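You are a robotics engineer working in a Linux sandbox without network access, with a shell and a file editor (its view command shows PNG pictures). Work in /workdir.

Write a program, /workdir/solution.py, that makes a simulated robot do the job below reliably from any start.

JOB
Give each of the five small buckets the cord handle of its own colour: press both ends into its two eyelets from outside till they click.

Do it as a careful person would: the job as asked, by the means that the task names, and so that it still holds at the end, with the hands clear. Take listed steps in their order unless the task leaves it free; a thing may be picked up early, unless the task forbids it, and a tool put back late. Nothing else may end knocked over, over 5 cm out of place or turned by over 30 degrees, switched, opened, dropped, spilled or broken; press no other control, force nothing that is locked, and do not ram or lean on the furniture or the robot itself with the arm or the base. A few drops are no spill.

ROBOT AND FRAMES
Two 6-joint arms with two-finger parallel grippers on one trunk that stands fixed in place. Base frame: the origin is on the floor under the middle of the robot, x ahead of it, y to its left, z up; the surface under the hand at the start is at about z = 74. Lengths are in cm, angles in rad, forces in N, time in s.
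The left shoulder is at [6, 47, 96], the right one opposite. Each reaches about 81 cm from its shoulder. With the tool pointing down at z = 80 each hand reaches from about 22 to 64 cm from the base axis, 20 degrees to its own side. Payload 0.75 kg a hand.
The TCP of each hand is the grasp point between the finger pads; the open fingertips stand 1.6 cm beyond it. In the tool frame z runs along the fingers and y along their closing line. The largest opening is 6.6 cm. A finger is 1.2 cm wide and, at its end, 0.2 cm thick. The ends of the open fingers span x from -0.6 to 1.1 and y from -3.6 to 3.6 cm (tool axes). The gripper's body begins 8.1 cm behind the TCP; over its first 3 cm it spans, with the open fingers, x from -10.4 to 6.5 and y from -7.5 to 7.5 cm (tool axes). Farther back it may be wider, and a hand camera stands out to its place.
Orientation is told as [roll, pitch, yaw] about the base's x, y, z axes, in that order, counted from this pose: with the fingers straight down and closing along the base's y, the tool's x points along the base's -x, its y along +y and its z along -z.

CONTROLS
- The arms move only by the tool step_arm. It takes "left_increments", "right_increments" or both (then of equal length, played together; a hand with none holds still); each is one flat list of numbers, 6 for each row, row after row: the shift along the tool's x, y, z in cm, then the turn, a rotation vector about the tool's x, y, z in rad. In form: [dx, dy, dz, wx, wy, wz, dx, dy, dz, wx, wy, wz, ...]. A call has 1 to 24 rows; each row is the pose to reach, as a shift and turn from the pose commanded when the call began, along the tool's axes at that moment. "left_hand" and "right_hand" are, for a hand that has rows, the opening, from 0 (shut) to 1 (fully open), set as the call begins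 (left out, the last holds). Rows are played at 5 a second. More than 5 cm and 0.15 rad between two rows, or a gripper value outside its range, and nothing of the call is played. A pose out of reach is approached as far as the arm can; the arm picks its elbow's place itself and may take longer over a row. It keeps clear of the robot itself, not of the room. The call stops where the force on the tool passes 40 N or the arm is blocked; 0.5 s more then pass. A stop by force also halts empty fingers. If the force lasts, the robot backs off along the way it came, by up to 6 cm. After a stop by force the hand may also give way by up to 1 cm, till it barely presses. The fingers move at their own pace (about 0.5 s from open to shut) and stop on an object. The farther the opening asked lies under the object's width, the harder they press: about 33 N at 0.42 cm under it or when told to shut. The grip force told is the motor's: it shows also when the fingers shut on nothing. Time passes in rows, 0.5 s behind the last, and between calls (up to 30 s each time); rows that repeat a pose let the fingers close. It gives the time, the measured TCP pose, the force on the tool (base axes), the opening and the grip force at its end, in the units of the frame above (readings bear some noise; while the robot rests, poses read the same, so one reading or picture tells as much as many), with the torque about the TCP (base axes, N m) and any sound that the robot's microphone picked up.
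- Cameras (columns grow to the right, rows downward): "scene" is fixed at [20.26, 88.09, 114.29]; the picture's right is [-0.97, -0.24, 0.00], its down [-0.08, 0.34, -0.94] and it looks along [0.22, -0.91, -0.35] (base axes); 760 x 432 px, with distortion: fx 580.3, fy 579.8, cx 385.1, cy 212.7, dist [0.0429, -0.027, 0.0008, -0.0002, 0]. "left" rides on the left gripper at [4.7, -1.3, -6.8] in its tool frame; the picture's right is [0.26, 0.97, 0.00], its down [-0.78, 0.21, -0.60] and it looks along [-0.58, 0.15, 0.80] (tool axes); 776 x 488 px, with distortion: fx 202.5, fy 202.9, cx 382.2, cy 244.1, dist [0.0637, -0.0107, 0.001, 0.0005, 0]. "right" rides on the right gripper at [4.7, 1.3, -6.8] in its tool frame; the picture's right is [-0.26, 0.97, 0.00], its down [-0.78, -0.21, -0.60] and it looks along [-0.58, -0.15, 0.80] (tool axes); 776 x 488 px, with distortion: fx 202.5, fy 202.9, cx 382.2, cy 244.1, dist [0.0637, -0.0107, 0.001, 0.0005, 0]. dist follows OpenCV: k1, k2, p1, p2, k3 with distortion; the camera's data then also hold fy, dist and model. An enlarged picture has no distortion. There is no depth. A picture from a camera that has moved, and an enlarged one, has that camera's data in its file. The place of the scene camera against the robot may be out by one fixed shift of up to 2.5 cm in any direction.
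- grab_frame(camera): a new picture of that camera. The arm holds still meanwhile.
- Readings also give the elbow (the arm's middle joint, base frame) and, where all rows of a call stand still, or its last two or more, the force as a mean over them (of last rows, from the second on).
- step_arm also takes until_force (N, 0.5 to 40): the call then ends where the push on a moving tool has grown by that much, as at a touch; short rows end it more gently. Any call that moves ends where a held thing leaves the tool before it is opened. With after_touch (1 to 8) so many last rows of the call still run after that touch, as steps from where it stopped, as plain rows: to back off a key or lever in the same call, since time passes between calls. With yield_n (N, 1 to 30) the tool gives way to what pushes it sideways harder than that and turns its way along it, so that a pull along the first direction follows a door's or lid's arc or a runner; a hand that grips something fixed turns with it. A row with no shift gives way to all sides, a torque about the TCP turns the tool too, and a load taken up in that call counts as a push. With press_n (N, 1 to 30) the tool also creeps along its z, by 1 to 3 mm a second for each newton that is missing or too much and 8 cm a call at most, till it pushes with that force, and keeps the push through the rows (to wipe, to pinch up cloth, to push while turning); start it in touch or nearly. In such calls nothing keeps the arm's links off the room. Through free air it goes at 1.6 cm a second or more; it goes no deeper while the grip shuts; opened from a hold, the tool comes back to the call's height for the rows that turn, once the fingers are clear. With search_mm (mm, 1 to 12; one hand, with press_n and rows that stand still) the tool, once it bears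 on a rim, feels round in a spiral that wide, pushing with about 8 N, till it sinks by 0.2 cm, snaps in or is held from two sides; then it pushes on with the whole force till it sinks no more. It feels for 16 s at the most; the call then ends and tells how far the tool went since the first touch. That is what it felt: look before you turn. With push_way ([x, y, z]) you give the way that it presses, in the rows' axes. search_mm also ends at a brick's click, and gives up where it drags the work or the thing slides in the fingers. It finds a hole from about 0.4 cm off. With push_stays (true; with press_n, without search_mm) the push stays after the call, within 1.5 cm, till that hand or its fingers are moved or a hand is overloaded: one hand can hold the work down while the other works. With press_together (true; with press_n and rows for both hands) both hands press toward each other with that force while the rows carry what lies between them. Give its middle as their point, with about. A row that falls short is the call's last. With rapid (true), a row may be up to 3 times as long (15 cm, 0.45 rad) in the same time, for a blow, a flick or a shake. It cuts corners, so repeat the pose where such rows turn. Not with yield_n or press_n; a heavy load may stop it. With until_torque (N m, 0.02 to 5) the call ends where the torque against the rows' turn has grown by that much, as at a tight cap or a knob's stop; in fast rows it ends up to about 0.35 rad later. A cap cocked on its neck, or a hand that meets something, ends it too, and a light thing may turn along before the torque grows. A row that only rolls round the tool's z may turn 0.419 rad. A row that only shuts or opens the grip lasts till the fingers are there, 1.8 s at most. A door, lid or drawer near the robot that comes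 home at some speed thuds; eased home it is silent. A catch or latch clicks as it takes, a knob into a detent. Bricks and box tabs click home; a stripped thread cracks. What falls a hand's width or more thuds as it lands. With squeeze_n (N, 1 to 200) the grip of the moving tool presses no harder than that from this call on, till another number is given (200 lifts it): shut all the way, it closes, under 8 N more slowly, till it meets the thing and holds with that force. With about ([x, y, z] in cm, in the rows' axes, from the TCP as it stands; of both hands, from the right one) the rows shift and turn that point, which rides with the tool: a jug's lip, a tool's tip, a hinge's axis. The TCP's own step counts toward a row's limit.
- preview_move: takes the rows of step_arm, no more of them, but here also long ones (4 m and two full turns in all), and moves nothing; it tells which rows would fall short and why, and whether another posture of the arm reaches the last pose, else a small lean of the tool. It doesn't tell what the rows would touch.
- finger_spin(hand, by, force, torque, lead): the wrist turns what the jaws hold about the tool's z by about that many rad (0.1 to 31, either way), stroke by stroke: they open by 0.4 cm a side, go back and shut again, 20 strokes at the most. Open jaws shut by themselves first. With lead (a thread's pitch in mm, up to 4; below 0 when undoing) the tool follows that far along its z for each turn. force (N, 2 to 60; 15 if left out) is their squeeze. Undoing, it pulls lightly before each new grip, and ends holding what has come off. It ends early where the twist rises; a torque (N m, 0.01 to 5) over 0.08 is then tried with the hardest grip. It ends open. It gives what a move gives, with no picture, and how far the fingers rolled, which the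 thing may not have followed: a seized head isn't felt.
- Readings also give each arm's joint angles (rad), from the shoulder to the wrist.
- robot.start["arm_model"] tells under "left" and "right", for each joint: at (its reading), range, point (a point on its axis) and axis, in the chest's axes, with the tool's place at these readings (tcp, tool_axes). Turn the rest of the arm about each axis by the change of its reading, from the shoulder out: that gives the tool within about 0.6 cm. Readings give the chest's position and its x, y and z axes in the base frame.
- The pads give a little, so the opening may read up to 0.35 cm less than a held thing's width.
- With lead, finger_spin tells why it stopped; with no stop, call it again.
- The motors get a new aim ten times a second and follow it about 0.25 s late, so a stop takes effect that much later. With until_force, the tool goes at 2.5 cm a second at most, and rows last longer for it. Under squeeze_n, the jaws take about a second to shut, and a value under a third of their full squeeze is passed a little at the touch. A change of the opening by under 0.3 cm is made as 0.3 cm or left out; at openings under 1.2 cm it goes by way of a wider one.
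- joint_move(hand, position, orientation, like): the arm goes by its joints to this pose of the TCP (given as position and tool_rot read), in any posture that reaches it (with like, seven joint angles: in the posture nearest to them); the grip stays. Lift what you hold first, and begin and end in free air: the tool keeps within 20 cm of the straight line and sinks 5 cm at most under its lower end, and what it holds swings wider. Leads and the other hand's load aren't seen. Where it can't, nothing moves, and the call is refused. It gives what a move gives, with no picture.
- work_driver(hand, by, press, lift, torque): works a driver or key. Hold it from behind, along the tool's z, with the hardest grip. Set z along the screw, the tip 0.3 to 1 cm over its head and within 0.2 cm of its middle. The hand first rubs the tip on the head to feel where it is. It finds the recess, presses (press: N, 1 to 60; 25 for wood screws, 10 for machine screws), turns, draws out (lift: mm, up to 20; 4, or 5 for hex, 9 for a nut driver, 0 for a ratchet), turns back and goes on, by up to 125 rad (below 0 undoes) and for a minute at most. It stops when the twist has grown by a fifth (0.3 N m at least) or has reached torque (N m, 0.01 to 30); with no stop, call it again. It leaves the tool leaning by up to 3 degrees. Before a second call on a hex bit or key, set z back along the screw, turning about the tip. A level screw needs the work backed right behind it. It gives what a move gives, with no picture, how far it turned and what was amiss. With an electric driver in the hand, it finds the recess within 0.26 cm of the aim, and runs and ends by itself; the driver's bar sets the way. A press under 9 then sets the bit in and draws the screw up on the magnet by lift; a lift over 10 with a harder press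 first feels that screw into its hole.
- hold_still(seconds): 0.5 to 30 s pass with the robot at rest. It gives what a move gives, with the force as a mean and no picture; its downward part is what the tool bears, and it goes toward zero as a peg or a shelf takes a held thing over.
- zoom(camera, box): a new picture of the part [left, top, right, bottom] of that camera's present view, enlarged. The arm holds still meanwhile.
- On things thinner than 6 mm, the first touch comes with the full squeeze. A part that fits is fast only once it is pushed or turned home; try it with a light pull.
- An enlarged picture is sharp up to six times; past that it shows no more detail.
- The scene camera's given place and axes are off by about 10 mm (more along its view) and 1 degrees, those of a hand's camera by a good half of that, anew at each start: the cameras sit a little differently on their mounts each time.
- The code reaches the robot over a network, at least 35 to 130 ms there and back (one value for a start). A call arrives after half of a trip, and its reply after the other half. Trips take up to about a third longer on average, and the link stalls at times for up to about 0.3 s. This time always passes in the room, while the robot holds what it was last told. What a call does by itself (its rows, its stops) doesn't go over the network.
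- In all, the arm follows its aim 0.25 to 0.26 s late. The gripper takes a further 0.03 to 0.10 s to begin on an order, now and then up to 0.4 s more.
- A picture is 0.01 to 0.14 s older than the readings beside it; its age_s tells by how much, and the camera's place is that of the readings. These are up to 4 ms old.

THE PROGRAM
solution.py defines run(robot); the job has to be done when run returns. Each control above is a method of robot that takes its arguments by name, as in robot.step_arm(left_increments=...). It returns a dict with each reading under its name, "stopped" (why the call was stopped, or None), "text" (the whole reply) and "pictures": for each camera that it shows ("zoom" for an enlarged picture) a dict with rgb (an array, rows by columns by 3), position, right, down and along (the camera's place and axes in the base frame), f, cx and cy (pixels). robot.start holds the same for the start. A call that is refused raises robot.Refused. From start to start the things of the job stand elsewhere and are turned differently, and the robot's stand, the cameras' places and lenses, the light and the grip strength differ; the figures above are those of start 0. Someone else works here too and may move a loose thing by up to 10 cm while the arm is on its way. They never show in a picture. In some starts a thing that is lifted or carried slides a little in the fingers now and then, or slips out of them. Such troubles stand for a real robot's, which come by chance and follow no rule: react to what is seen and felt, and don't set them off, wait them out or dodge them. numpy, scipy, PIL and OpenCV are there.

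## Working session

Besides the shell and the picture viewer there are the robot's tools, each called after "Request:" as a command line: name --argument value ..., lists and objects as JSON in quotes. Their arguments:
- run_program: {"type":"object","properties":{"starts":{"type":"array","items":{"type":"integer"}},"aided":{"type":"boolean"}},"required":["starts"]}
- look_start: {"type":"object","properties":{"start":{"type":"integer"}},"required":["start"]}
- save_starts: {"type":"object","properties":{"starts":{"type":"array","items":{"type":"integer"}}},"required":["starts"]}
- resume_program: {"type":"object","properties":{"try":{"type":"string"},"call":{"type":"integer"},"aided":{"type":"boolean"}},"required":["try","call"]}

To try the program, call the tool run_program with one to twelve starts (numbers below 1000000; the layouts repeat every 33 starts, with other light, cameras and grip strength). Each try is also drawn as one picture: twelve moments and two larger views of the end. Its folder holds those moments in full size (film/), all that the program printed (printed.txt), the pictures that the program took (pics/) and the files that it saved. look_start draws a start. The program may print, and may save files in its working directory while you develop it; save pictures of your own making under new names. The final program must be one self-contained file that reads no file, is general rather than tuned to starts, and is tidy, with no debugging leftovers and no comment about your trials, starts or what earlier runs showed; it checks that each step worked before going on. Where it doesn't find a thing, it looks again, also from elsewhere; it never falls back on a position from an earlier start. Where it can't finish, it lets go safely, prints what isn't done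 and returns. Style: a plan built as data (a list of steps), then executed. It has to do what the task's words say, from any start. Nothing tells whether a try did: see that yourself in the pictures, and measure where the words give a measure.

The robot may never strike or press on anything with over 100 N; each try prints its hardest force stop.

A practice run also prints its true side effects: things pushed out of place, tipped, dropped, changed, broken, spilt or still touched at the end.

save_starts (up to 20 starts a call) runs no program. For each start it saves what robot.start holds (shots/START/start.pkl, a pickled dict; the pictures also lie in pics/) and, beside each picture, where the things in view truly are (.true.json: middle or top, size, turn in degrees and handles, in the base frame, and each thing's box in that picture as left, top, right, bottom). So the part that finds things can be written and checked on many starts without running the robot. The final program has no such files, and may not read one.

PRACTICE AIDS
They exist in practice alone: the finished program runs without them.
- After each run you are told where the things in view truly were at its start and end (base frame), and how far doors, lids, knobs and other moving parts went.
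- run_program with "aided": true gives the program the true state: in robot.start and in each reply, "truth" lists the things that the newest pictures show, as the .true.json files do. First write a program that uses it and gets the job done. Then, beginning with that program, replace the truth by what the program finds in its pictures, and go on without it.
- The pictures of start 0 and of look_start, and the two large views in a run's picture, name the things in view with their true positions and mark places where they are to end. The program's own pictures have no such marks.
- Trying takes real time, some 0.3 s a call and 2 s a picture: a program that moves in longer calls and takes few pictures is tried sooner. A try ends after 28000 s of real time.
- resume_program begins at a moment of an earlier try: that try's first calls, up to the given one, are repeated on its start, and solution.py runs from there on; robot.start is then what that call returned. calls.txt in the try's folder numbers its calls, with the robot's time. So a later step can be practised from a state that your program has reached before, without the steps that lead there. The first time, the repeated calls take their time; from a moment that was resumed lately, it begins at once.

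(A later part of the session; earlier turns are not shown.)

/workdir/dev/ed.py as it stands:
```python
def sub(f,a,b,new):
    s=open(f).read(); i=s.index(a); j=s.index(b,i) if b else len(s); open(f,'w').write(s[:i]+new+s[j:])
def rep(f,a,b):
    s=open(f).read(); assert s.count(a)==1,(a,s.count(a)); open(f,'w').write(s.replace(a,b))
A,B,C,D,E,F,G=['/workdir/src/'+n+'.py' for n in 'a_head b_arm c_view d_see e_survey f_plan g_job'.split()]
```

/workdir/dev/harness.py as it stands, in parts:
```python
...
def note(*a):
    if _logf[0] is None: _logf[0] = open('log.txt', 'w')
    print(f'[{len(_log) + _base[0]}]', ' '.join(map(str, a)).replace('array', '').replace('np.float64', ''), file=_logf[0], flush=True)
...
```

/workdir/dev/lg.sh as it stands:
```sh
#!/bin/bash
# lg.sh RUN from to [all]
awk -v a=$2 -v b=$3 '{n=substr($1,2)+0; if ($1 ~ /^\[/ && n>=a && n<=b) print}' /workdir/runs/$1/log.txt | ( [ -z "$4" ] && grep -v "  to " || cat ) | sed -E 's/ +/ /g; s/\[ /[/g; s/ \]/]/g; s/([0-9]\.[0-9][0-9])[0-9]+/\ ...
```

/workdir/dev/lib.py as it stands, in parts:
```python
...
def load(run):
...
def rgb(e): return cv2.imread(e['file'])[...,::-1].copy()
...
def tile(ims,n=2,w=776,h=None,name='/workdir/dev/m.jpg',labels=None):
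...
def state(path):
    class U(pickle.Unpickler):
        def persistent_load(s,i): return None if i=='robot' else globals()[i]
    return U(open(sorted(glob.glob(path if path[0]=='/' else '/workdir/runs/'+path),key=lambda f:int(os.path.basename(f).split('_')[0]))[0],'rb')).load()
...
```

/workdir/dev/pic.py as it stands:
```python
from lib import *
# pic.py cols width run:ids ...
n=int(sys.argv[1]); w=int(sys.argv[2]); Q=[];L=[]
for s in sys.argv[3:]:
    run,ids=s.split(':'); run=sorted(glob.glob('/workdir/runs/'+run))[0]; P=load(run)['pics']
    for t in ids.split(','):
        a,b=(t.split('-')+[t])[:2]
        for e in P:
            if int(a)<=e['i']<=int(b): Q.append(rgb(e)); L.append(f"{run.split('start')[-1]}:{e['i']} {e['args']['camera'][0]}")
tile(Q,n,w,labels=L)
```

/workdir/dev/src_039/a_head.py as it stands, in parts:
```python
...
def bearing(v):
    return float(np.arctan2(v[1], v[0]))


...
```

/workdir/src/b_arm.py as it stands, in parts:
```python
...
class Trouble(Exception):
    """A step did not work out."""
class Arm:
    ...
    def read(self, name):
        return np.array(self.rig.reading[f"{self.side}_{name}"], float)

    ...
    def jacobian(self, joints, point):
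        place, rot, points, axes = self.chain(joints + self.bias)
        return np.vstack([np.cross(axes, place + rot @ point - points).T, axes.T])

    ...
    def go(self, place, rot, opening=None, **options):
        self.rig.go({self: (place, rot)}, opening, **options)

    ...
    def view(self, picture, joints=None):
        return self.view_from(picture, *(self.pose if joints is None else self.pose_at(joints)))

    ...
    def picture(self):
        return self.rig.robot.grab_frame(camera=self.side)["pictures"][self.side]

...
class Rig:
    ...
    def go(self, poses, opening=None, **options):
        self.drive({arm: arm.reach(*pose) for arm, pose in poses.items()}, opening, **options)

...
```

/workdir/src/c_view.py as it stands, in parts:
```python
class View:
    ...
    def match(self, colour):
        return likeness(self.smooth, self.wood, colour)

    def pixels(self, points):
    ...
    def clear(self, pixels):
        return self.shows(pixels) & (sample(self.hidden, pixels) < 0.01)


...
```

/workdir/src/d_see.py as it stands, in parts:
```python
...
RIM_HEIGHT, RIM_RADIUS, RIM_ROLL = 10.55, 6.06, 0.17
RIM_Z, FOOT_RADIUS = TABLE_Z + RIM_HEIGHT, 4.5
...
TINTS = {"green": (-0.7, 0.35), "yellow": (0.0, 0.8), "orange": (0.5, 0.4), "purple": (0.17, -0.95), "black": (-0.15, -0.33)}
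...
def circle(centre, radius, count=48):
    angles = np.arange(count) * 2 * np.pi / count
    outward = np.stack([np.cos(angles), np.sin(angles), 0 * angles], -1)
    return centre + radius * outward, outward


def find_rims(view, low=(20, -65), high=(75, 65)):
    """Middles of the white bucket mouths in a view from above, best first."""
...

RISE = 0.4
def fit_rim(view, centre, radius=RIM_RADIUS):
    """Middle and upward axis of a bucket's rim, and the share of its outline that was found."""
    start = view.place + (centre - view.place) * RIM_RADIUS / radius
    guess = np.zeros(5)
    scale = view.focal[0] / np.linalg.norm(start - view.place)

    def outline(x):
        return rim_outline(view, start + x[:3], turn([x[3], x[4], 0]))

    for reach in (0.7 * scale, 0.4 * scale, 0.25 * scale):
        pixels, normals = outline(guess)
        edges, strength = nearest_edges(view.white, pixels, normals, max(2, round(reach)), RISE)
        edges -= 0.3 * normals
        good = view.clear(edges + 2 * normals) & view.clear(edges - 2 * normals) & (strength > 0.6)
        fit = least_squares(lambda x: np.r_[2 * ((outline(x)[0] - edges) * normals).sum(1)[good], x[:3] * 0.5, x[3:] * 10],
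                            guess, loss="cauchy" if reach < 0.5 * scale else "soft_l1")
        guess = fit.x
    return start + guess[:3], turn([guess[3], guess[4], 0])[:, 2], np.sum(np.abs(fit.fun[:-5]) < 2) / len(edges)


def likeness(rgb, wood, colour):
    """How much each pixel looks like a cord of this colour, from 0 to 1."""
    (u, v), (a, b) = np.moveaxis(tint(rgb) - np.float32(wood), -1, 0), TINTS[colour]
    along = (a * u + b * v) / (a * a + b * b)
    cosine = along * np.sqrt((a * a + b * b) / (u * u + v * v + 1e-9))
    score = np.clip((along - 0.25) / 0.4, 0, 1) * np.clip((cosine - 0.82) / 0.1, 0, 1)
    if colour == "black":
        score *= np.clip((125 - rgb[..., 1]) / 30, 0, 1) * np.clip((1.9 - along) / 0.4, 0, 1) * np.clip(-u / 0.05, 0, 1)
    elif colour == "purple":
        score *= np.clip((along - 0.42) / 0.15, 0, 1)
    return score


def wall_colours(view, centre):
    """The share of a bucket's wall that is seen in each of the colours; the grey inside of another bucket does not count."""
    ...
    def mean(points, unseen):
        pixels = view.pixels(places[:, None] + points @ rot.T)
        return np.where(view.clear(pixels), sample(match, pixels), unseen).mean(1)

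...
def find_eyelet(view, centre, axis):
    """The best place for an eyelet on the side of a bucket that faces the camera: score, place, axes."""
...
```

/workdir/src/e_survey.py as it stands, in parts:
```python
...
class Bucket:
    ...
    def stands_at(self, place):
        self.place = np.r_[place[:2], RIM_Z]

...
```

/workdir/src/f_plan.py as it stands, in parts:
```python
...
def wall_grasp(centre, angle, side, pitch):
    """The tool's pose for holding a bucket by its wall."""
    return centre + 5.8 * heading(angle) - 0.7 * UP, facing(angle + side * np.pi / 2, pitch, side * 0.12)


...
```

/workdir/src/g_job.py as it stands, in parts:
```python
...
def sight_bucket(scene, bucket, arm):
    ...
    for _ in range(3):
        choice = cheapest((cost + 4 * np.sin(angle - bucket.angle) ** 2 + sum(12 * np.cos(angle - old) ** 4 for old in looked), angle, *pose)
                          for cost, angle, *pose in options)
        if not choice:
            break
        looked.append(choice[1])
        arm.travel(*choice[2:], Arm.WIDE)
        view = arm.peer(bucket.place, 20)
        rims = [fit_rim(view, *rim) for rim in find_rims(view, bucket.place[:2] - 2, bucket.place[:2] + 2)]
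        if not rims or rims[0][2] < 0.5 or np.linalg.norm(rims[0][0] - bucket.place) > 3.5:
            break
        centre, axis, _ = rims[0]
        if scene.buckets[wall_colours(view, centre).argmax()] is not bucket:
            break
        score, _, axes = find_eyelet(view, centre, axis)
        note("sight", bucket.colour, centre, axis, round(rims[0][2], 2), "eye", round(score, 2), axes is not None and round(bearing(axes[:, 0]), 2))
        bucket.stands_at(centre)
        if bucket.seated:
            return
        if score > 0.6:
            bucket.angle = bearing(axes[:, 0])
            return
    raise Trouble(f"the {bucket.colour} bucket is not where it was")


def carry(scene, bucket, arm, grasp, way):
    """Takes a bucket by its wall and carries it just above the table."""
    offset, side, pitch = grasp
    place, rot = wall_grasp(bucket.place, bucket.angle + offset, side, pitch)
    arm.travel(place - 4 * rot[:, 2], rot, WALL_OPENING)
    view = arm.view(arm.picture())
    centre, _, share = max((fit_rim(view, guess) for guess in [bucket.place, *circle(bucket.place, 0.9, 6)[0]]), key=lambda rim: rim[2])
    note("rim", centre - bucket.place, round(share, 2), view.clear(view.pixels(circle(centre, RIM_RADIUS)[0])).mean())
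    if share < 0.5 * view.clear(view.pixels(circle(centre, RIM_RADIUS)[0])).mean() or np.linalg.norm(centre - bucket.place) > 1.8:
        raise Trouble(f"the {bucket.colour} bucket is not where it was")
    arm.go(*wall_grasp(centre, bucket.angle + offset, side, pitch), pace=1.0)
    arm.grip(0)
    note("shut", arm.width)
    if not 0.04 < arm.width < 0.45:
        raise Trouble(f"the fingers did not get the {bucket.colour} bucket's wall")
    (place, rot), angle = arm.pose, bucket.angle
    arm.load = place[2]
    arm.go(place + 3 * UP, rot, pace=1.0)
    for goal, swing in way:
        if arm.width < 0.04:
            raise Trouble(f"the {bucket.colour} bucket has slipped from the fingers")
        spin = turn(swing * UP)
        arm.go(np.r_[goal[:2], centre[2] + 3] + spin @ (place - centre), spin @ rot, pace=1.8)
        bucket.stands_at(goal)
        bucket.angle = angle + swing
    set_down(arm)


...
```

```bash
cd /workdir/dev && cat > p5.py <<'E'
from ed import *
rep(D,"max(2, round(reach)), RISE)","max(2, round(reach)), rise=0.4)")
rep(D,"RISE = 0.4\ndef fit_rim(","def fit_rim(")
rep(D,"def likeness(",'''def locate_rim(view, place, within):
    """Middle and upward axis of the rim of a bucket that stands within some distance of a place, or None."""
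    starts = [(guess, RIM_RADIUS) for guess in [place, *circle(place, 0.9, 6)[0]]] + find_rims(view, place[:2] - 2, place[:2] + 2)
    centre, axis, share = max((fit_rim(view, *start) for start in starts), key=lambda fit: fit[2] - 0.1 * abs(fit[0][2] - RIM_Z))
    shown = view.clear(view.pixels(circle(centre, RIM_RADIUS)[0])).mean()
    note("rim", centre - place, axis, round(share, 2), shown)
    return (centre, axis) if share > 0.5 * shown and np.linalg.norm(centre - place) < within else None


def likeness(''')
sub(G,'''        rims = [fit_rim(view, *rim) for rim in find_rims(''','''        bucket.stands_at(centre)
        if bucket.seated:''','''        rim = locate_rim(view, bucket.place, 3.5)
        if not rim or scene.buckets[wall_colours(view, rim[0]).argmax()] is not bucket:
            continue
        score, _, axes = find_eyelet(view, *rim)
        note("sight", bucket.colour, *rim, "eye", round(score, 2), axes is not None and round(bearing(axes[:, 0]), 2))
''')
rep(G,'''        bucket.stands_at(centre)
        if bucket.seated:''','''        bucket.stands_at(rim[0])
        if bucket.seated:''')
sub(G,'''    view = arm.view(arm.picture())
    centre, _, share = max(''','''    arm.go(*wall_grasp(centre,''','''    rim = locate_rim(arm.view(arm.picture()), bucket.place, 1.8)
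    if not rim:
        raise Trouble(f"the {bucket.colour} bucket is not where it was")
    centre = rim[0]
''')
E
python3 p5.py; ./lg.sh 041_start156 555 563; python3 pic.py 3 560 041_start156:556-563,574-590
```

```text
[556] STATE orange_bring_bucket cpu 108 t 835.7
[560] plug 0.45 17 [37.85 12.60 96.44] [-0.21 0.62 -0.75] in hand [-0.89 2.53 8.51] [-0.61 -0.16 0.77]
[562] plug 0.3 7 [34.96 13.86 97.12] [-0.31 0.81 -0.47] in hand [-1.59 -2.93 5.82] [-0.85 -0.16 0.49]
[562] TROUBLE orange bring_bucket the orange cord's end is not where it was
[562] STATE orange_recover cpu 124 t 859.4
```

View /workdir/dev/m.jpg

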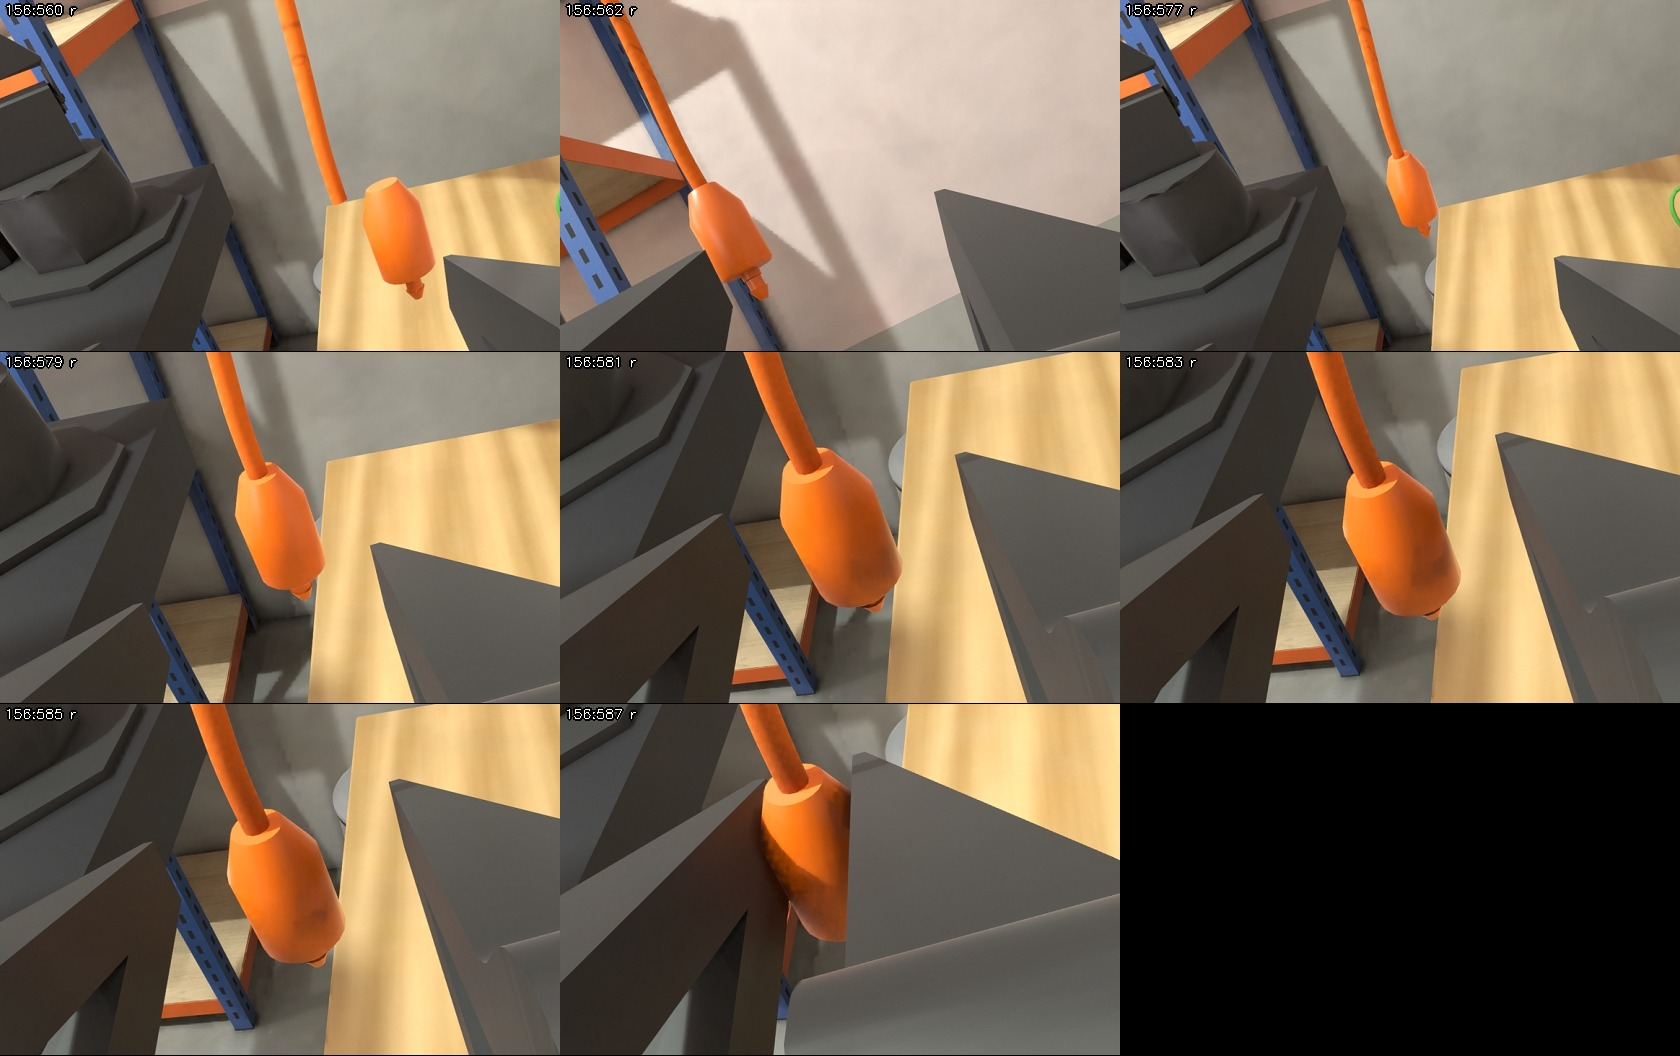

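```bash
cd /workdir/dev && cat > fin.py <<'E'
from lib import *
import re
Q=[];L=[]
for run in sorted(glob.glob('/workdir/runs/'+sys.argv[1]+'*')):
    d=load(run); txt=open(run+'/log.txt').read()
    last={m[2]:int(m[1]) for m in re.finditer(r'\[(\d+)\] sight (\w+) ',txt)}
    for c in TINTS:
        e=[e for e in d['pics'] if e['i']==last.get(c)]
        im=rgb(e[0]) if e else np.zeros((100,160,3),np.uint8); h,w=im.shape[:2]
        Q.append(im[:int(h*.8),w//4:3*w//4]); L.append(run[-3:])
tile(Q,10,165,165,labels=L)
E
OMP_NUM_THREADS=1 python3 fin.py 041
```

```text
(no output)
```

View /workdir/dev/m.jpg

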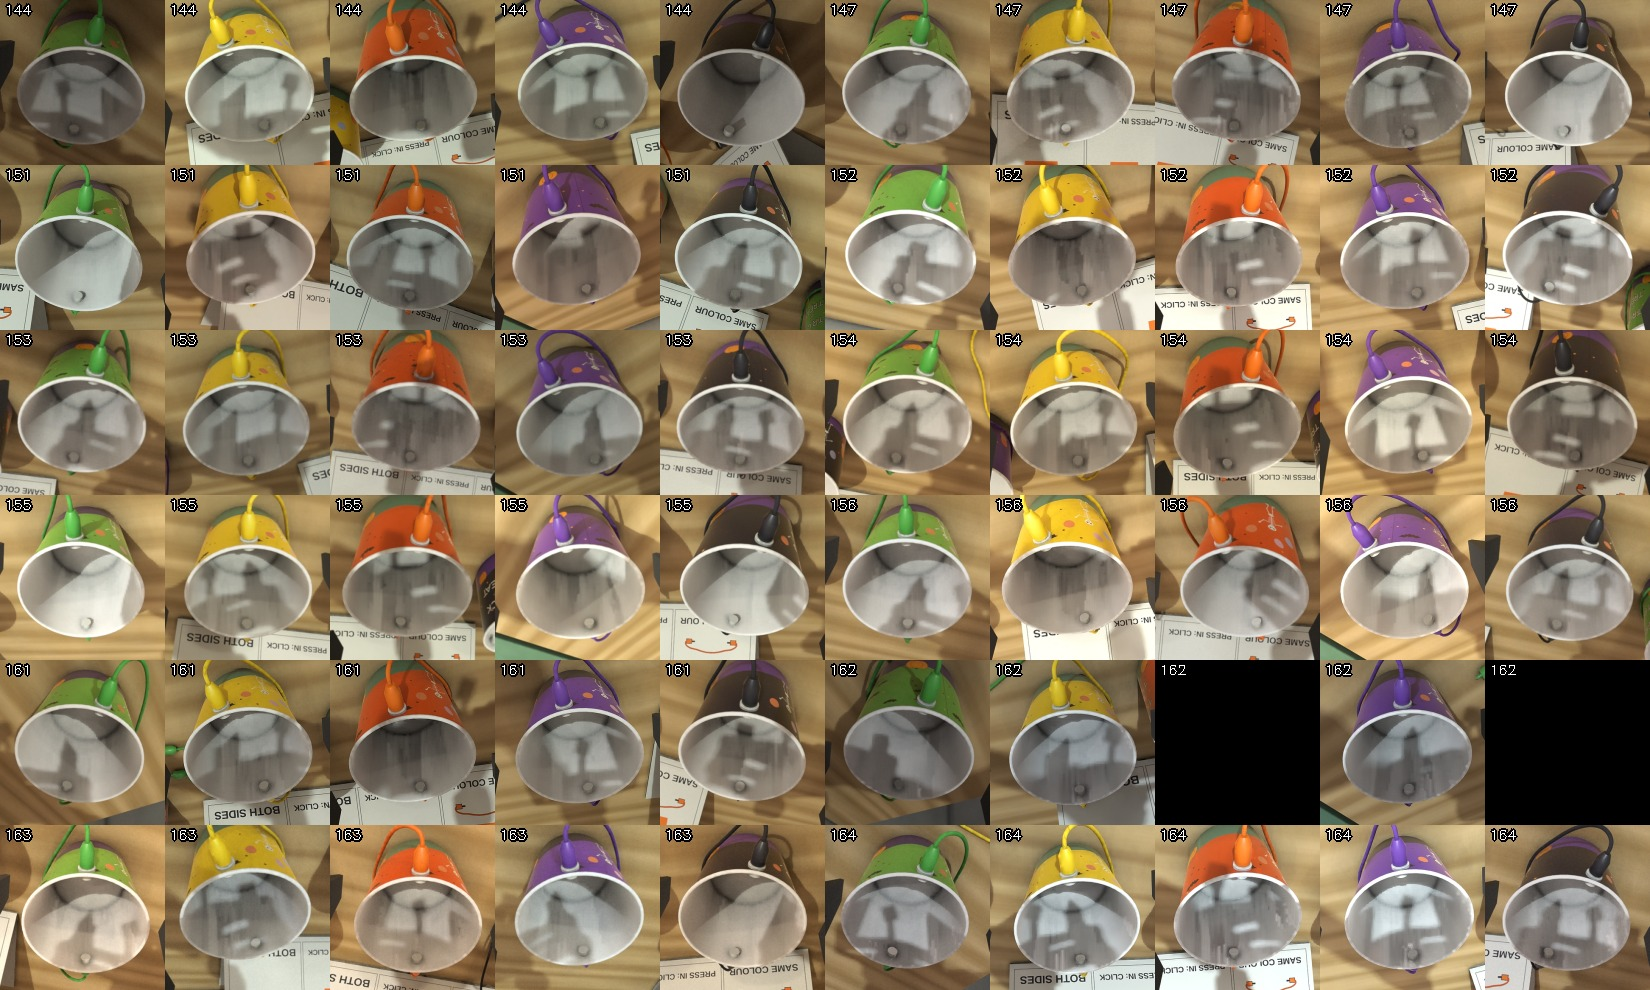

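```bash
cd /workdir/dev && ./lg.sh 041_start144 640 760 | grep -E "ENTER|HEARD|RESULT|BACK|FAST|squeeze|TROUBLE|washer|STATE|held" | cut -c1-150
```

```text
[643] held left [-1.39 0.00 1.21] [-0.99 0.00 0.12] 0.66 fault 0.6
[644] held right [-1.13 0.01 1.05] [-0.96 0.00 0.24] 0.68 fault 0.29
[652] washer [-0.1 -0.06] 22.89 22
[653] washer [-0.01 0.26] 36.69 21
[653] ENTER 1 [0.12, 0.26] [[0.34, -0.02, -0.04], [0.26, 0.00, -0.01]] [[-0.17, -0.14 , -0.08], [0.00, 0.15, -0.20]]
[654] squeeze 7 [[-0.28, -0.13, -0.], [12., 1., 1.], [0. , 0.03, -0.22], [9., 1., 0.]]
[655] HEARD snap
[655] squeeze 12 [[-0.71, 0.02, 0.12], [8., -2., 1.], [-0.18, -0.21, -0.22], [12., -0., -1.]]
[656] RESULT yellow 1
[657] BACK 1.0 -0.89 1.13
[658] BACK 0.6 0.24 0.61
[659] washer [-0.08 0.13] 12.86 1
[660] washer [0.02 0.01] 7.79 8
[660] FAST left
[665] held right [-1.15 0.00 0.87] [-0.99 -0.00 0.08] 0.57 fault 0.65
[673] washer [0.38 0.26] 38.50 29
[673] ENTER 0 [0.46] [[0.15, -0.02, -0.03]] [[-0.02 , 0.19, -0.11]]
[674] BACK 1.6 -0.52 1.79
[679] held right [-1.15 -0.00 0.88] [-0.99 -0.00 0.08] 0.65 fault 0.64
[687] washer [-0.00 0.26] 37.74 24
[687] ENTER 0 [0.27] [[0.18 , 0.00, 0.02]] [[0.04, 0.08, -0.20]]
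[688] BACK 1.6 -0.47 1.56
[691] held right [-1.20 -0.02 0.76] [-0.99 -0.00 -0.11] 0.51 fault 1.74
[691] TROUBLE yellow press_ends_in the plug has shifted in the right hand
[691] STATE yellow_recover cpu 133 t 1003.7
[694] STATE yellow_make_room cpu 133 t 1013.0
[694] STATE yellow_pick_cord cpu 133 t 1013.0
[694] STATE yellow_bring_bucket cpu 133 t 1013.0
[694] STATE yellow_take_both_ends cpu 133 t 1013.0
[695] held left [-1.35 -0.01 1.17] [-0.99 0.00 0.12] 0.48 fault 0.5
[696] held right [-1.2 -0.01 0.75] [-0.99 0.01 -0.11] 0.65 fault 1.73
[712] held right [-1.11 -0.00 1.08] [-0.96 -0.00 0.26] 0.57 fault 0.38
[714] held left [-1.35 -0.00 1.15] [-0.99 -0. 0.12] 0.49 fault 0.51
[715] held right [-1.16 -0.00 1.14] [-0.96 0.00 0.26] 0.66 fault 0.35
[715] STATE yellow_press_ends_in cpu 141 t 1043.3
[723] held right [-1.15 -0.00 1.11] [-0.96 -0.00 0.25] 0.66 fault 0.34
[730] washer [-0.00 0.20] 35.72 20
[730] ENTER 0 [0.2] [[0.08, 0.01, 0.05]] [[-0.1 , 0.17, -0.13]]
[731] BACK 1.6 -0.77 1.77
[734] held right [-1.20 -0.01 1.08] [-0.98 -0.00 0.18] 0.62 fault 0.18
[742] washer [0.03 0.07] 30.99 24
[742] ENTER 0 [0.08] [[0.16, -0.05, -0.05]] [[-0.10, 0.20, -0.08]]
[743] squeeze 7 [[-0.69, 0.1 , -0.28], [7., -0., 4.], [-0.23, 0.14, -0.05], [5., 1., 0.]]
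[744] squeeze 12 [[-0.74, 0.11, -0.26], [11., -1., 0.], [-0.37, -0.16, -0.07], [11., -1., -1.]]
[745] squeeze 15 [[-0.76, 0.14, -0.28], [14., 0., 2.], [-0.37, -0.1 , -0.02], [14., -0., -1.]]
[746] squeeze 17 [[-0.76, 0.15, -0.29], [14., -0., 3.], [-0.39, -0.09, -0.01], [13., 1., -1.]]
[747] HEARD snap
[747] squeeze 19 [[-0.92, 0.32, -0.28], [18., 2., 0.], [-0.56, -0.32, 0.02], [15., 1., -0.]]
[748] RESULT yellow 1
[749] BACK 1.0 -1.47 0.35
[749] STATE yellow_release_ends cpu 143 t 1088.8
[752] STATE yellow_put_back cpu 143 t 1093.4
```

```bash
cd /workdir/dev && ./lg.sh 041_start144 749 779 1 | cut -c1-130; python3 pic.py 2 840 041_start144:755,764,767-779
```

```text
[749] to right nudge err [-0.22 0.28 0.05] F [-0.4 3.3 -2.3] trim [-5. 0. 1. -1. 7. 3.]
[749] BACK 1.0 -1.47 0.35
[749] STATE yellow_release_ends cpu 143 t 1088.8
[751] to left [31.1 9.7 88.7] err [0.02 -0.16 -0.03] F [-0.6 -0.5 -2.7] w 2.82
[751] to right [28.4 -9. 88.4] err [-0.02 0.06 0.12] F [2.2 5. -2.4] w 2.82
[752] to left [32.8 16.4 94.6] err [-0.21 -0.16 -0.04] F [3. -3.6 -1.1] w 2.82
[752] to right [27.1 -16.4 93.7] err [0.15 0.24 0.22] F [1.6 3.9 -1.2] w 2.82
[752] STATE yellow_put_back cpu 143 t 1093.4
[753] to right [30. -42. 102.] err [-0.28 0.31 0.15] F [-1.7 0.2 -3.1] w 6.6
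[754] to left [34. 8. 103.] err [0.13 0.08 -0.09] F [-3.7 6.2 -2.7] w 6.6
[756] to left [34. 38. 103.] err [-0.04 0.07 -0.05] F [4.4 -0.8 1.6] w 6.6
[758] to left [30. 42. 102.] err [0.01 -0.07 -0.04] F [2.4 -1.1 1.1] w 6.6
[759] to right [34. -8. 103.] err [-0.28 -0.2 0.11] F [-3.9 -5.6 -3.3] w 6.6
[761] to right [34. -38. 103.] err [-0.23 -0.01 0.07] F [3. 1.8 1.2] w 6.6
[762] back plan [0. 0. 0.] 2.04, 'right', 2.45, -1, 0.25, [[32. , -16. , 84.55], -0.0, [54.85, -16.99, 84.55], -1.51]
[763] to right [28.5 -9.8 95.5] err [-0.33 0.07 -0.01] F [-2.6 -3. -1.7] w 6.6
[764] sight yellow [29.74 0.55 84.51] [0.00 0.00 1.] 1.0 eye 0.41 -2.39
[765] to right [26.5 -4.9 93.] err [0.04 -0. 0.06] F [-2.4 -4.1 -1.] w 2.81
[766] to right [26.5 -4.9 87.7] err [0.01 0.16 -0.14] F [0. 0.6 2.2] w 2.81
[767] rim [-0.25 -0.14 0.00] 0.77 0.79
[768] to right [25.8 -4.1 83.9] err [0.03 -0.05 -0.1] F [0.1 2.4 1.2] w 2.81
[769] shut 0.19
[770] to right [25.7 -4.1 86.6] err [0.05 0. -0.07] F [-0.6 0.5 -3.2] w 0.19
[771] to right [28.3 -20.5 86.6] err [-0.11 0.14 -0.01] F [3.1 3.1 -1.6] w 0.19
[772] to right [50.1 -13.5 86.6] err [-0.11 0.12 -0.2] F [-3.9 -4.2 0.5] w 0.19
[773] to right [50. -13.4 83.7] err [-0.07 -0.1 -0.12] F [-3.6 -1.7 3.5] w 0.19
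[775] to right [49. -14. 87.4] err [-0.03 -0.05 -0.03] F [4.6 2.9 -1.] w 2.79
[776] to right [49. -14. 93.] err [-0.19 -0.06 0.03] F [0.2 -0.6 -2.5] w 2.79
[777] to right [44.9 -15.4 95.6] err [0.12 0.07 0.09] F [1.2 2.2 -1.6] w 6.58
[778] sight yellow [54.79 -16.85 84.49] [0.00 0.01 1.] 0.92 eye 0.34 -3.05
[779] to right [30. -42. 102.] err [-0.33 0.12 -0.11] F [2.5 1.4 1.9] w 6.58
[779] END ['green', 2, 0, 'yellow', 2, 1, 'orange', 2, 0, 'purple', 2, 0, 'black', 2, 0]
[779] STATE end cpu 146 t 1140.4
```

View /workdir/dev/m.jpg

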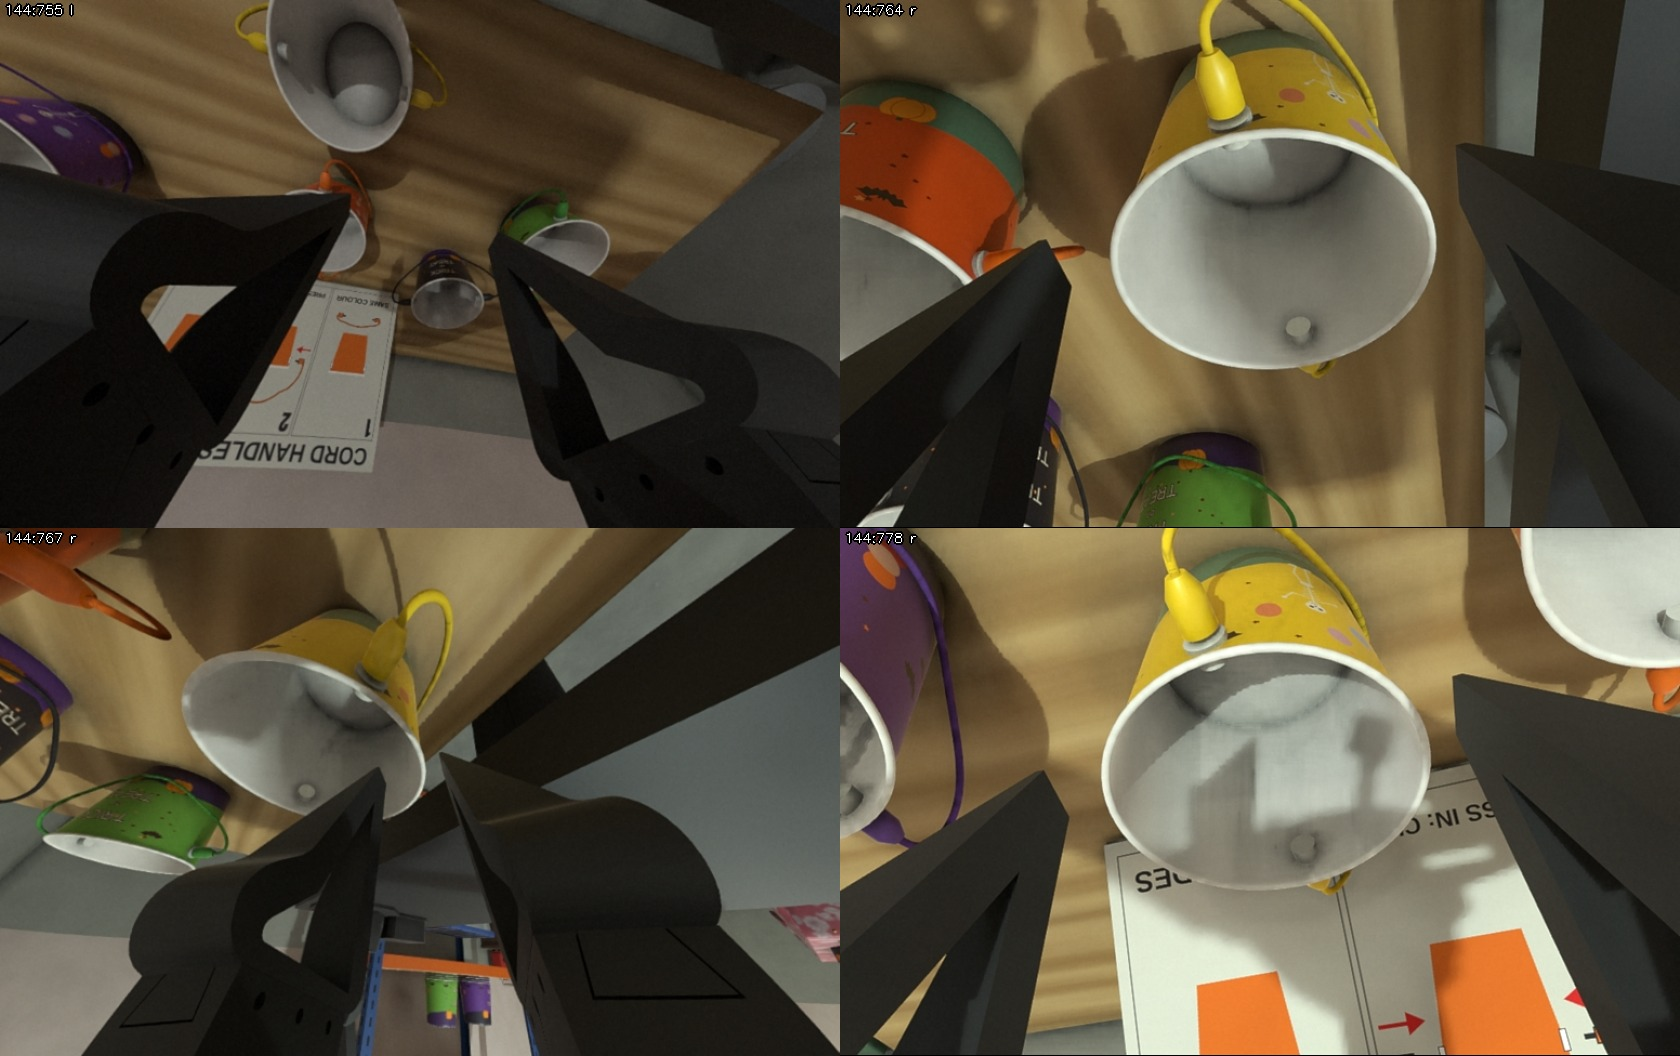

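```bash
cd /workdir/dev && cat > t8.py <<'E'
from lib import *
import re
rows=[]
for run in sorted(glob.glob('/workdir/runs/0[34][19]_*')):
    L=open(run+'/log.txt').read().split('\n'); sq=[]; n=None
    for l in L:
        if ' ENTER ' in l: sq=[]; n=int(l.split()[2])+1
        m=re.match(r'\[(\d+)\] squeeze (\d+) (.*)',l)
        if m:
            v=[np.array(x.replace(',',' ').split(),float) for x in re.findall(r'\(\[([^\[\]]*)\]\)',m[3])]
            sq.append((int(m[2]),v[0][0]+v[2][0],v[1][0],v[3][0]))
        m=re.match(r'\[(\d+)\] RESULT (\w+) (\d)',l)
        if m: col,cl=m[2],int(m[3])
        m=re.match(r'\[(\d+)\] BACK 1.0 (\S+) (\S+)',l)
        if m and float(m[3])<0.55: rows.append((float(m[3]),run[-12:],m[1],col,n,cl,float(m[2]),sq[-1][0],round(sq[-1][1]-sq[0][1],2),round(sq[-1][1]-sq[-2][1],2) if len(sq)>1 else None))
rows.sort(reverse=True)
print(len(rows),np.percentile([r[0] for r in rows],[0,10,25,50,75,90,100]))
for r in rows[:24]: print(*r)
for n in (1,2): print(n,np.percentile([r[8] for r in rows if r[4]==n],[0,10,25,50,75,90,100]),np.bincount([r[5] for r in rows if r[4]==n]))
d=load('041_start144'); P={e['i']:rgb(e) for e in d['pics'] if e['i'] in (764,767,778,421,579)}
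def crop(im,x,y,r): h,w=im.shape[:2]; x,y,r=int(x*w),int(y*h),int(r*w); return cv2.resize(im[max(y-r,0):y+r,x-r:x+r],(400,400),interpolation=cv2.INTER_CUBIC)
tile([crop(P[764],.46,.2,.06),crop(P[767],.45,.27,.06),crop(P[778],.43,.19,.06),crop(P[421],.42,.19,.06)],4,400,400)
E
OMP_NUM_THREADS=1 python3 t8.py
```

```text
114 [-0.01   0.03   0.053  0.07   0.098  0.14   0.35 ]
0.35 041_start144 749 yellow 1 1 -1.47 19 -0.56 -0.33
0.28 041_start144 549 black 1 1 -1.39 17 -0.6 -0.33
0.27 039_start144 133 purple 2 2 -1.44 17 -1.08 -0.43
0.24 041_start155 652 yellow 2 2 -1.42 15 -1.06 -0.72
0.21 041_start144 392 orange 2 2 -1.49 15 -1.16 -0.77
0.18 039_start148 380 purple 2 2 -1.54 15 -1.16 -0.71
0.17 041_start162 787 green 2 2 -1.5 15 -1.19 -0.83
0.17 039_start148 127 green 2 2 -1.54 17 -1.12 -0.75
0.15 041_start153 131 green 2 2 -1.49 17 -1.11 -0.66
0.15 039_start143 565 purple 2 2 -1.56 15 -1.13 -0.8
0.14 039_start149 277 green 1 1 -1.59 15 -0.53 -0.33
0.14 039_start138 649 black 2 2 -1.51 15 -1.17 -0.79
0.14 039_start137 541 purple 2 2 -1.67 15 -1.17 -0.85
0.13 041_start162 666 yellow 1 1 -1.29 15 -0.54 -0.33
0.12 041_start164 304 green 2 2 -1.33 15 -1.05 -0.75
0.12 039_start144 237 green 2 2 -1.47 17 -1.15 -0.67
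0.11 041_start151 667 orange 2 2 -1.55 17 -1.22 -0.69
0.11 041_start151 110 green 2 2 -1.48 15 -1.06 -0.73
0.11 041_start147 549 yellow 2 2 -1.49 15 -1.14 -0.79
0.11 039_start147 592 yellow 2 2 -1.51 15 -1.08 -0.78
0.11 039_start145 708 yellow 2 2 -1.43 15 -1.06 -0.7
0.11 039_start145 556 orange 1 1 -1.21 15 -0.57 -0.34
0.11 039_start145 285 black 2 2 -1.58 17 -1.23 -0.72
0.11 039_start137 149 green 2 2 -1.47 15 -1.09 -0.82
1 [-0.63  -0.596 -0.59  -0.57  -0.55  -0.514 -0.45 ] [ 0 35]
2 [-1.25 -1.19 -1.16 -1.12 -1.08 -1.05 -0.93] [ 0  0 79]
```

View /workdir/dev/m.jpg

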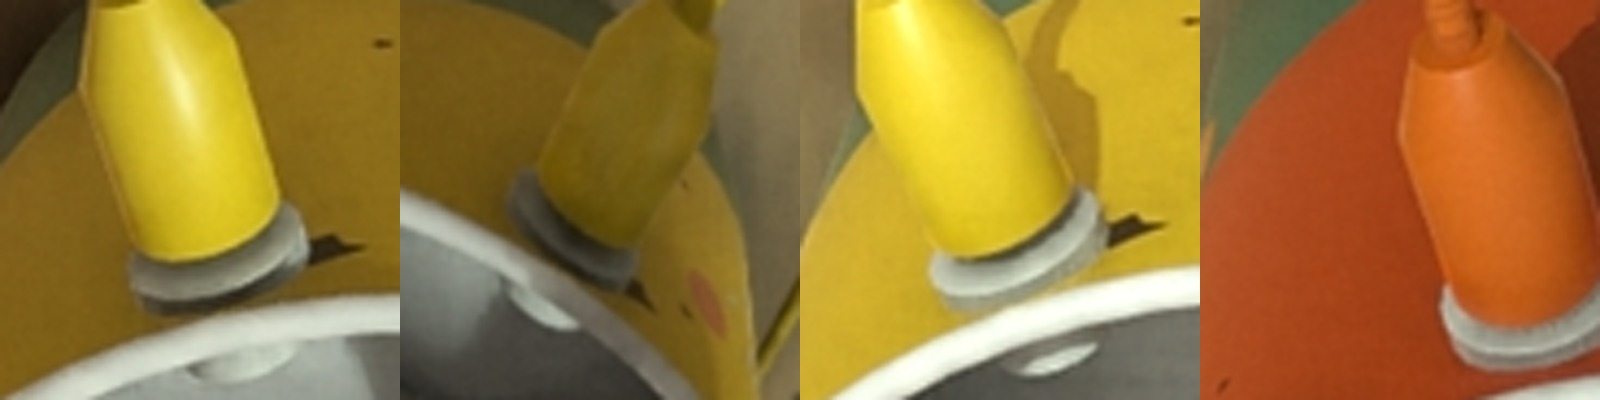

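```bash
cd /workdir/dev && cat > t9.py <<'E'
from lib import *
import re,collections
C=collections.Counter(); G=collections.defaultdict(list)
for run in sorted(glob.glob('/workdir/runs/0[34][19]_*')):
    L=open(run+'/log.txt').read().split('\n'); n=None; clicks=0
    for k,l in enumerate(L):
        if 'HEARD' in l:
            nxt=[x for x in L[k+1:k+4]]
            C[(l.split('HEARD')[1].strip(), 'in squeeze' if 'squeeze' in nxt[0] else nxt[0][5:25])]+=1
        if ' ENTER ' in l: n=int(l.split()[2])+1
        m=re.match(r'\[(\d+)\] RESULT (\w+) (\d)',l)
        if m: cl=int(m[3])
        m=re.match(r'\[(\d+)\] BACK 1.0 (\S+) (\S+)',l)
        if m: G[n,cl].append((float(m[2]),float(m[3])))
print(C)
for k,v in G.items(): print(k,len(v),np.percentile(v,[0,10,50,90,100],0).T)
d=load('041_start144'); print([e['text'] for e in d['log'] if e['i']==747][0])
S=state('041_start144/749_*.state')
for a in S.rig.arms:
    J=a.jacobian(a.joints,a.plug.tip)[:3]; print(J@(a.GIVE*(np.array([0,1,0])@J)))
S=state('041_start151/*green_release*.state')
for a in S.rig.arms:
    J=a.jacobian(a.joints,a.plug.tip)[:3]; print(J@(a.GIVE*(np.array([0,1,0])@J)))
E
OMP_NUM_THREADS=1 python3 t9.py; grep -h -B2 "BACK 1.0 -1.[3-6][0-9]* 0.[0-3]" ../runs/041_start1{44,51,55}/log.txt | cut -c1-110
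```

```text
Counter({('snap', 'in squeeze'): 76, ('snap, snap', 'in squeeze'): 76, ('thud', '  to left [ 38.7  17'): 1, ('snap', ' RESULT purple 2'): 1})
(2, 1) 36 [[-1.25  -1.035 -0.81  -0.685 -0.59 ]
 [ 0.87   0.965  1.04   1.13   1.17 ]]
(1, 1) 35 [[-1.59  -1.536 -1.43  -1.284 -1.21 ]
 [-0.01   0.02   0.06   0.122  0.35 ]]
(2, 2) 79 [[-1.67  -1.58  -1.49  -1.376 -1.28 ]
 [ 0.02   0.04   0.08   0.142  0.27 ]]
time_s: 1085.3
left_position: [29.98, 7.9, 83.75]
left_tool_rot: [-0.206, -0.122, -1.655]
left_contact_force: [-1.9, 18.0, 0.2]
left_torque: [0.04, -0.05, 0.0]
left_grip_width: 1.12
left_gripper_force: 32.4
left_joint angles: [0.92, 0.552, 0.0, 1.553, 0.262, 1.103, -0.874]
left_elbow: [18.6, 30.49, 118.4]
right_position: [29.24, -5.5, 83.95]
right_tool_rot: [-0.307, -0.285, 1.667]
right_contact_force: [0.7, -14.9, -0.7]
right_torque: [-0.11, 0.0, -0.03]
right_grip_width: 1.12
right_gripper_force: 32.9
right_joint angles: [1.108, 0.387, 0.0, 1.883, -0.25, 0.483, -0.316]
right_elbow: [13.51, -31.91, 121.51]
left joints allow a turn about the tool's z of: [2.094, -3.84]
right joints allow a turn about the tool's z of: [3.316, -2.618]
chest position: [-0.0, -0.01, 96.01]
chest axes: [[1.0, 0.0, 0.0], [0.0, 1.0, 0.0], [0.0, 0.0, 1.0]]
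heard: snap
[ 0.049  0.097 -0.045]
[-0.045  0.096  0.056]
[ 0.072  0.115 -0.045]
[-0.064  0.114  0.047]
[126]   to left nudge err [-0.39 -0.4   0.09] F [-1.2 -3.7 -1.1] trim [-5. -2.  6.  1.  2. -8.]
[126]   to right nudge err [-0.31  0.51  0.11] F [-1.8  4.1 -1.2] trim [-6.  1.  2. -8.  3.  3.]
[126] BACK 1.0 -1.5 0.09
--
[267] RESULT purple 1
[268]   to right nudge err [-0.35  0.38  0.03] F [ 0.6  5.3 -1.1] trim [-5. -1.  7. -6. -0. 11.]
[268] BACK 1.0 -1.45 0.05
--
[392]   to left nudge err [-0.46 -0.48  0.12] F [-2.9 -1.7 -2.3] trim [ -8.  -1.   5. -10.   2.  -4.]
[392]   to right nudge err [-0.29  0.31  0.04] F [-0.4  3.  -0.9] trim [-5. -0.  7. -4.  2.  9.]
[392] BACK 1.0 -1.49 0.21
--
[548] RESULT black 1
[549]   to right nudge err [-0.1   0.22 -0.03] F [ 0.1  3.8 -1.6] trim [-3.  1. 11.  3.  0.  8.]
[549] BACK 1.0 -1.39 0.28
--
[748] RESULT yellow 1
[749]   to right nudge err [-0.22  0.28  0.05] F [-0.4  3.3 -2.3] trim [-5.  0.  1. -1.  7.  3.]
[749] BACK 1.0 -1.47 0.35
--
[110]   to left nudge err [-0.33 -0.52  0.13] F [-1.4 -5.2 -1.1] trim [-6. -1.  4. -5.  2. -4.]
[110]   to right nudge err [-0.19  0.36  0.15] F [-0.6  3.  -1.6] trim [-4.  1.  3.  0.  5.  5.]
[110] BACK 1.0 -1.48 0.11
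--
[235] RESULT black 1
[236]   to right nudge err [-0.5   0.4  -0.04] F [-0.9  3.2 -1.2] trim [-9. -0.  3.  3.  3.  3.]
[236] BACK 1.0 -1.47 0.04
--
[547]   to left nudge err [-0.31 -0.5   0.07] F [-1.3 -2.8 -0.7] trim [-6.  1.  1. -7.  5. -6.]
[547]   to right nudge err [-0.3   0.44  0.13] F [-0.6  3.8 -1.4] trim [-6. -0.  2. -2.  5.  5.]
[547] BACK 1.0 -1.52 0.06
--
[667]   to left nudge err [-0.27 -0.49  0.13] F [-0.1 -3.8 -1.9] trim [-5. -1.  2. -6.  4. -5.]
[667]   to right nudge err [-0.33  0.4   0.11] F [-1.4  2.9 -1. ] trim [-4. -1.  7. -7. -1. 14.]
[667] BACK 1.0 -1.55 0.11
--
[175]   to left nudge err [-0.31 -0.46  0.07] F [-2.6 -2.6 -1.2] trim [-5. -1.  2. -9.  1. -4.]
[175]   to right nudge err [-0.5   0.46  0.08] F [-1.   2.6 -1.8] trim [-4. -2.  5. -5.  0.  6.]
[175] BACK 1.0 -1.43 0.07
--
[280]   to left nudge err [-0.4  -0.48  0.1 ] F [-0.7 -5.   0. ] trim [-6. -1.  7. -8. -1. -7.]
[280]   to right nudge err [-0.35  0.46  0.12] F [-0.9  2.7 -2.6] trim [-5.  2. -2.  0.  6.  5.]
[280] BACK 1.0 -1.41 0.07
--
[421] RESULT green 1
[422]   to left nudge err [-0.15 -0.28  0.1 ] F [-0.3  0.  -0.9] trim [-4.  1.  3. -2.  6. -5.]
[422] BACK 1.0 -1.43 0.09
--
[545]   to left nudge err [-0.27 -0.41  0.13] F [ 0.3 -3.5 -1.6] trim [-3. -0.  6. -3.  4. -3.]
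[545]   to right nudge err [-0.53  0.51  0.13] F [ 0.1  4.1 -1.6] trim [-8. -2.  3. -5.  1.  2.]
[545] BACK 1.0 -1.56 0.07
--
[652]   to left nudge err [-0.28 -0.37  0.05] F [-0.6 -3.  -0.6] trim [-4.  1.  5. -1.  7. -4.]
[652]   to right nudge err [-0.45  0.43  0.14] F [-0.3  2.8 -0.9] trim [-7. -0.  4. -5.  3.  3.]
[652] BACK 1.0 -1.42 0.24
```

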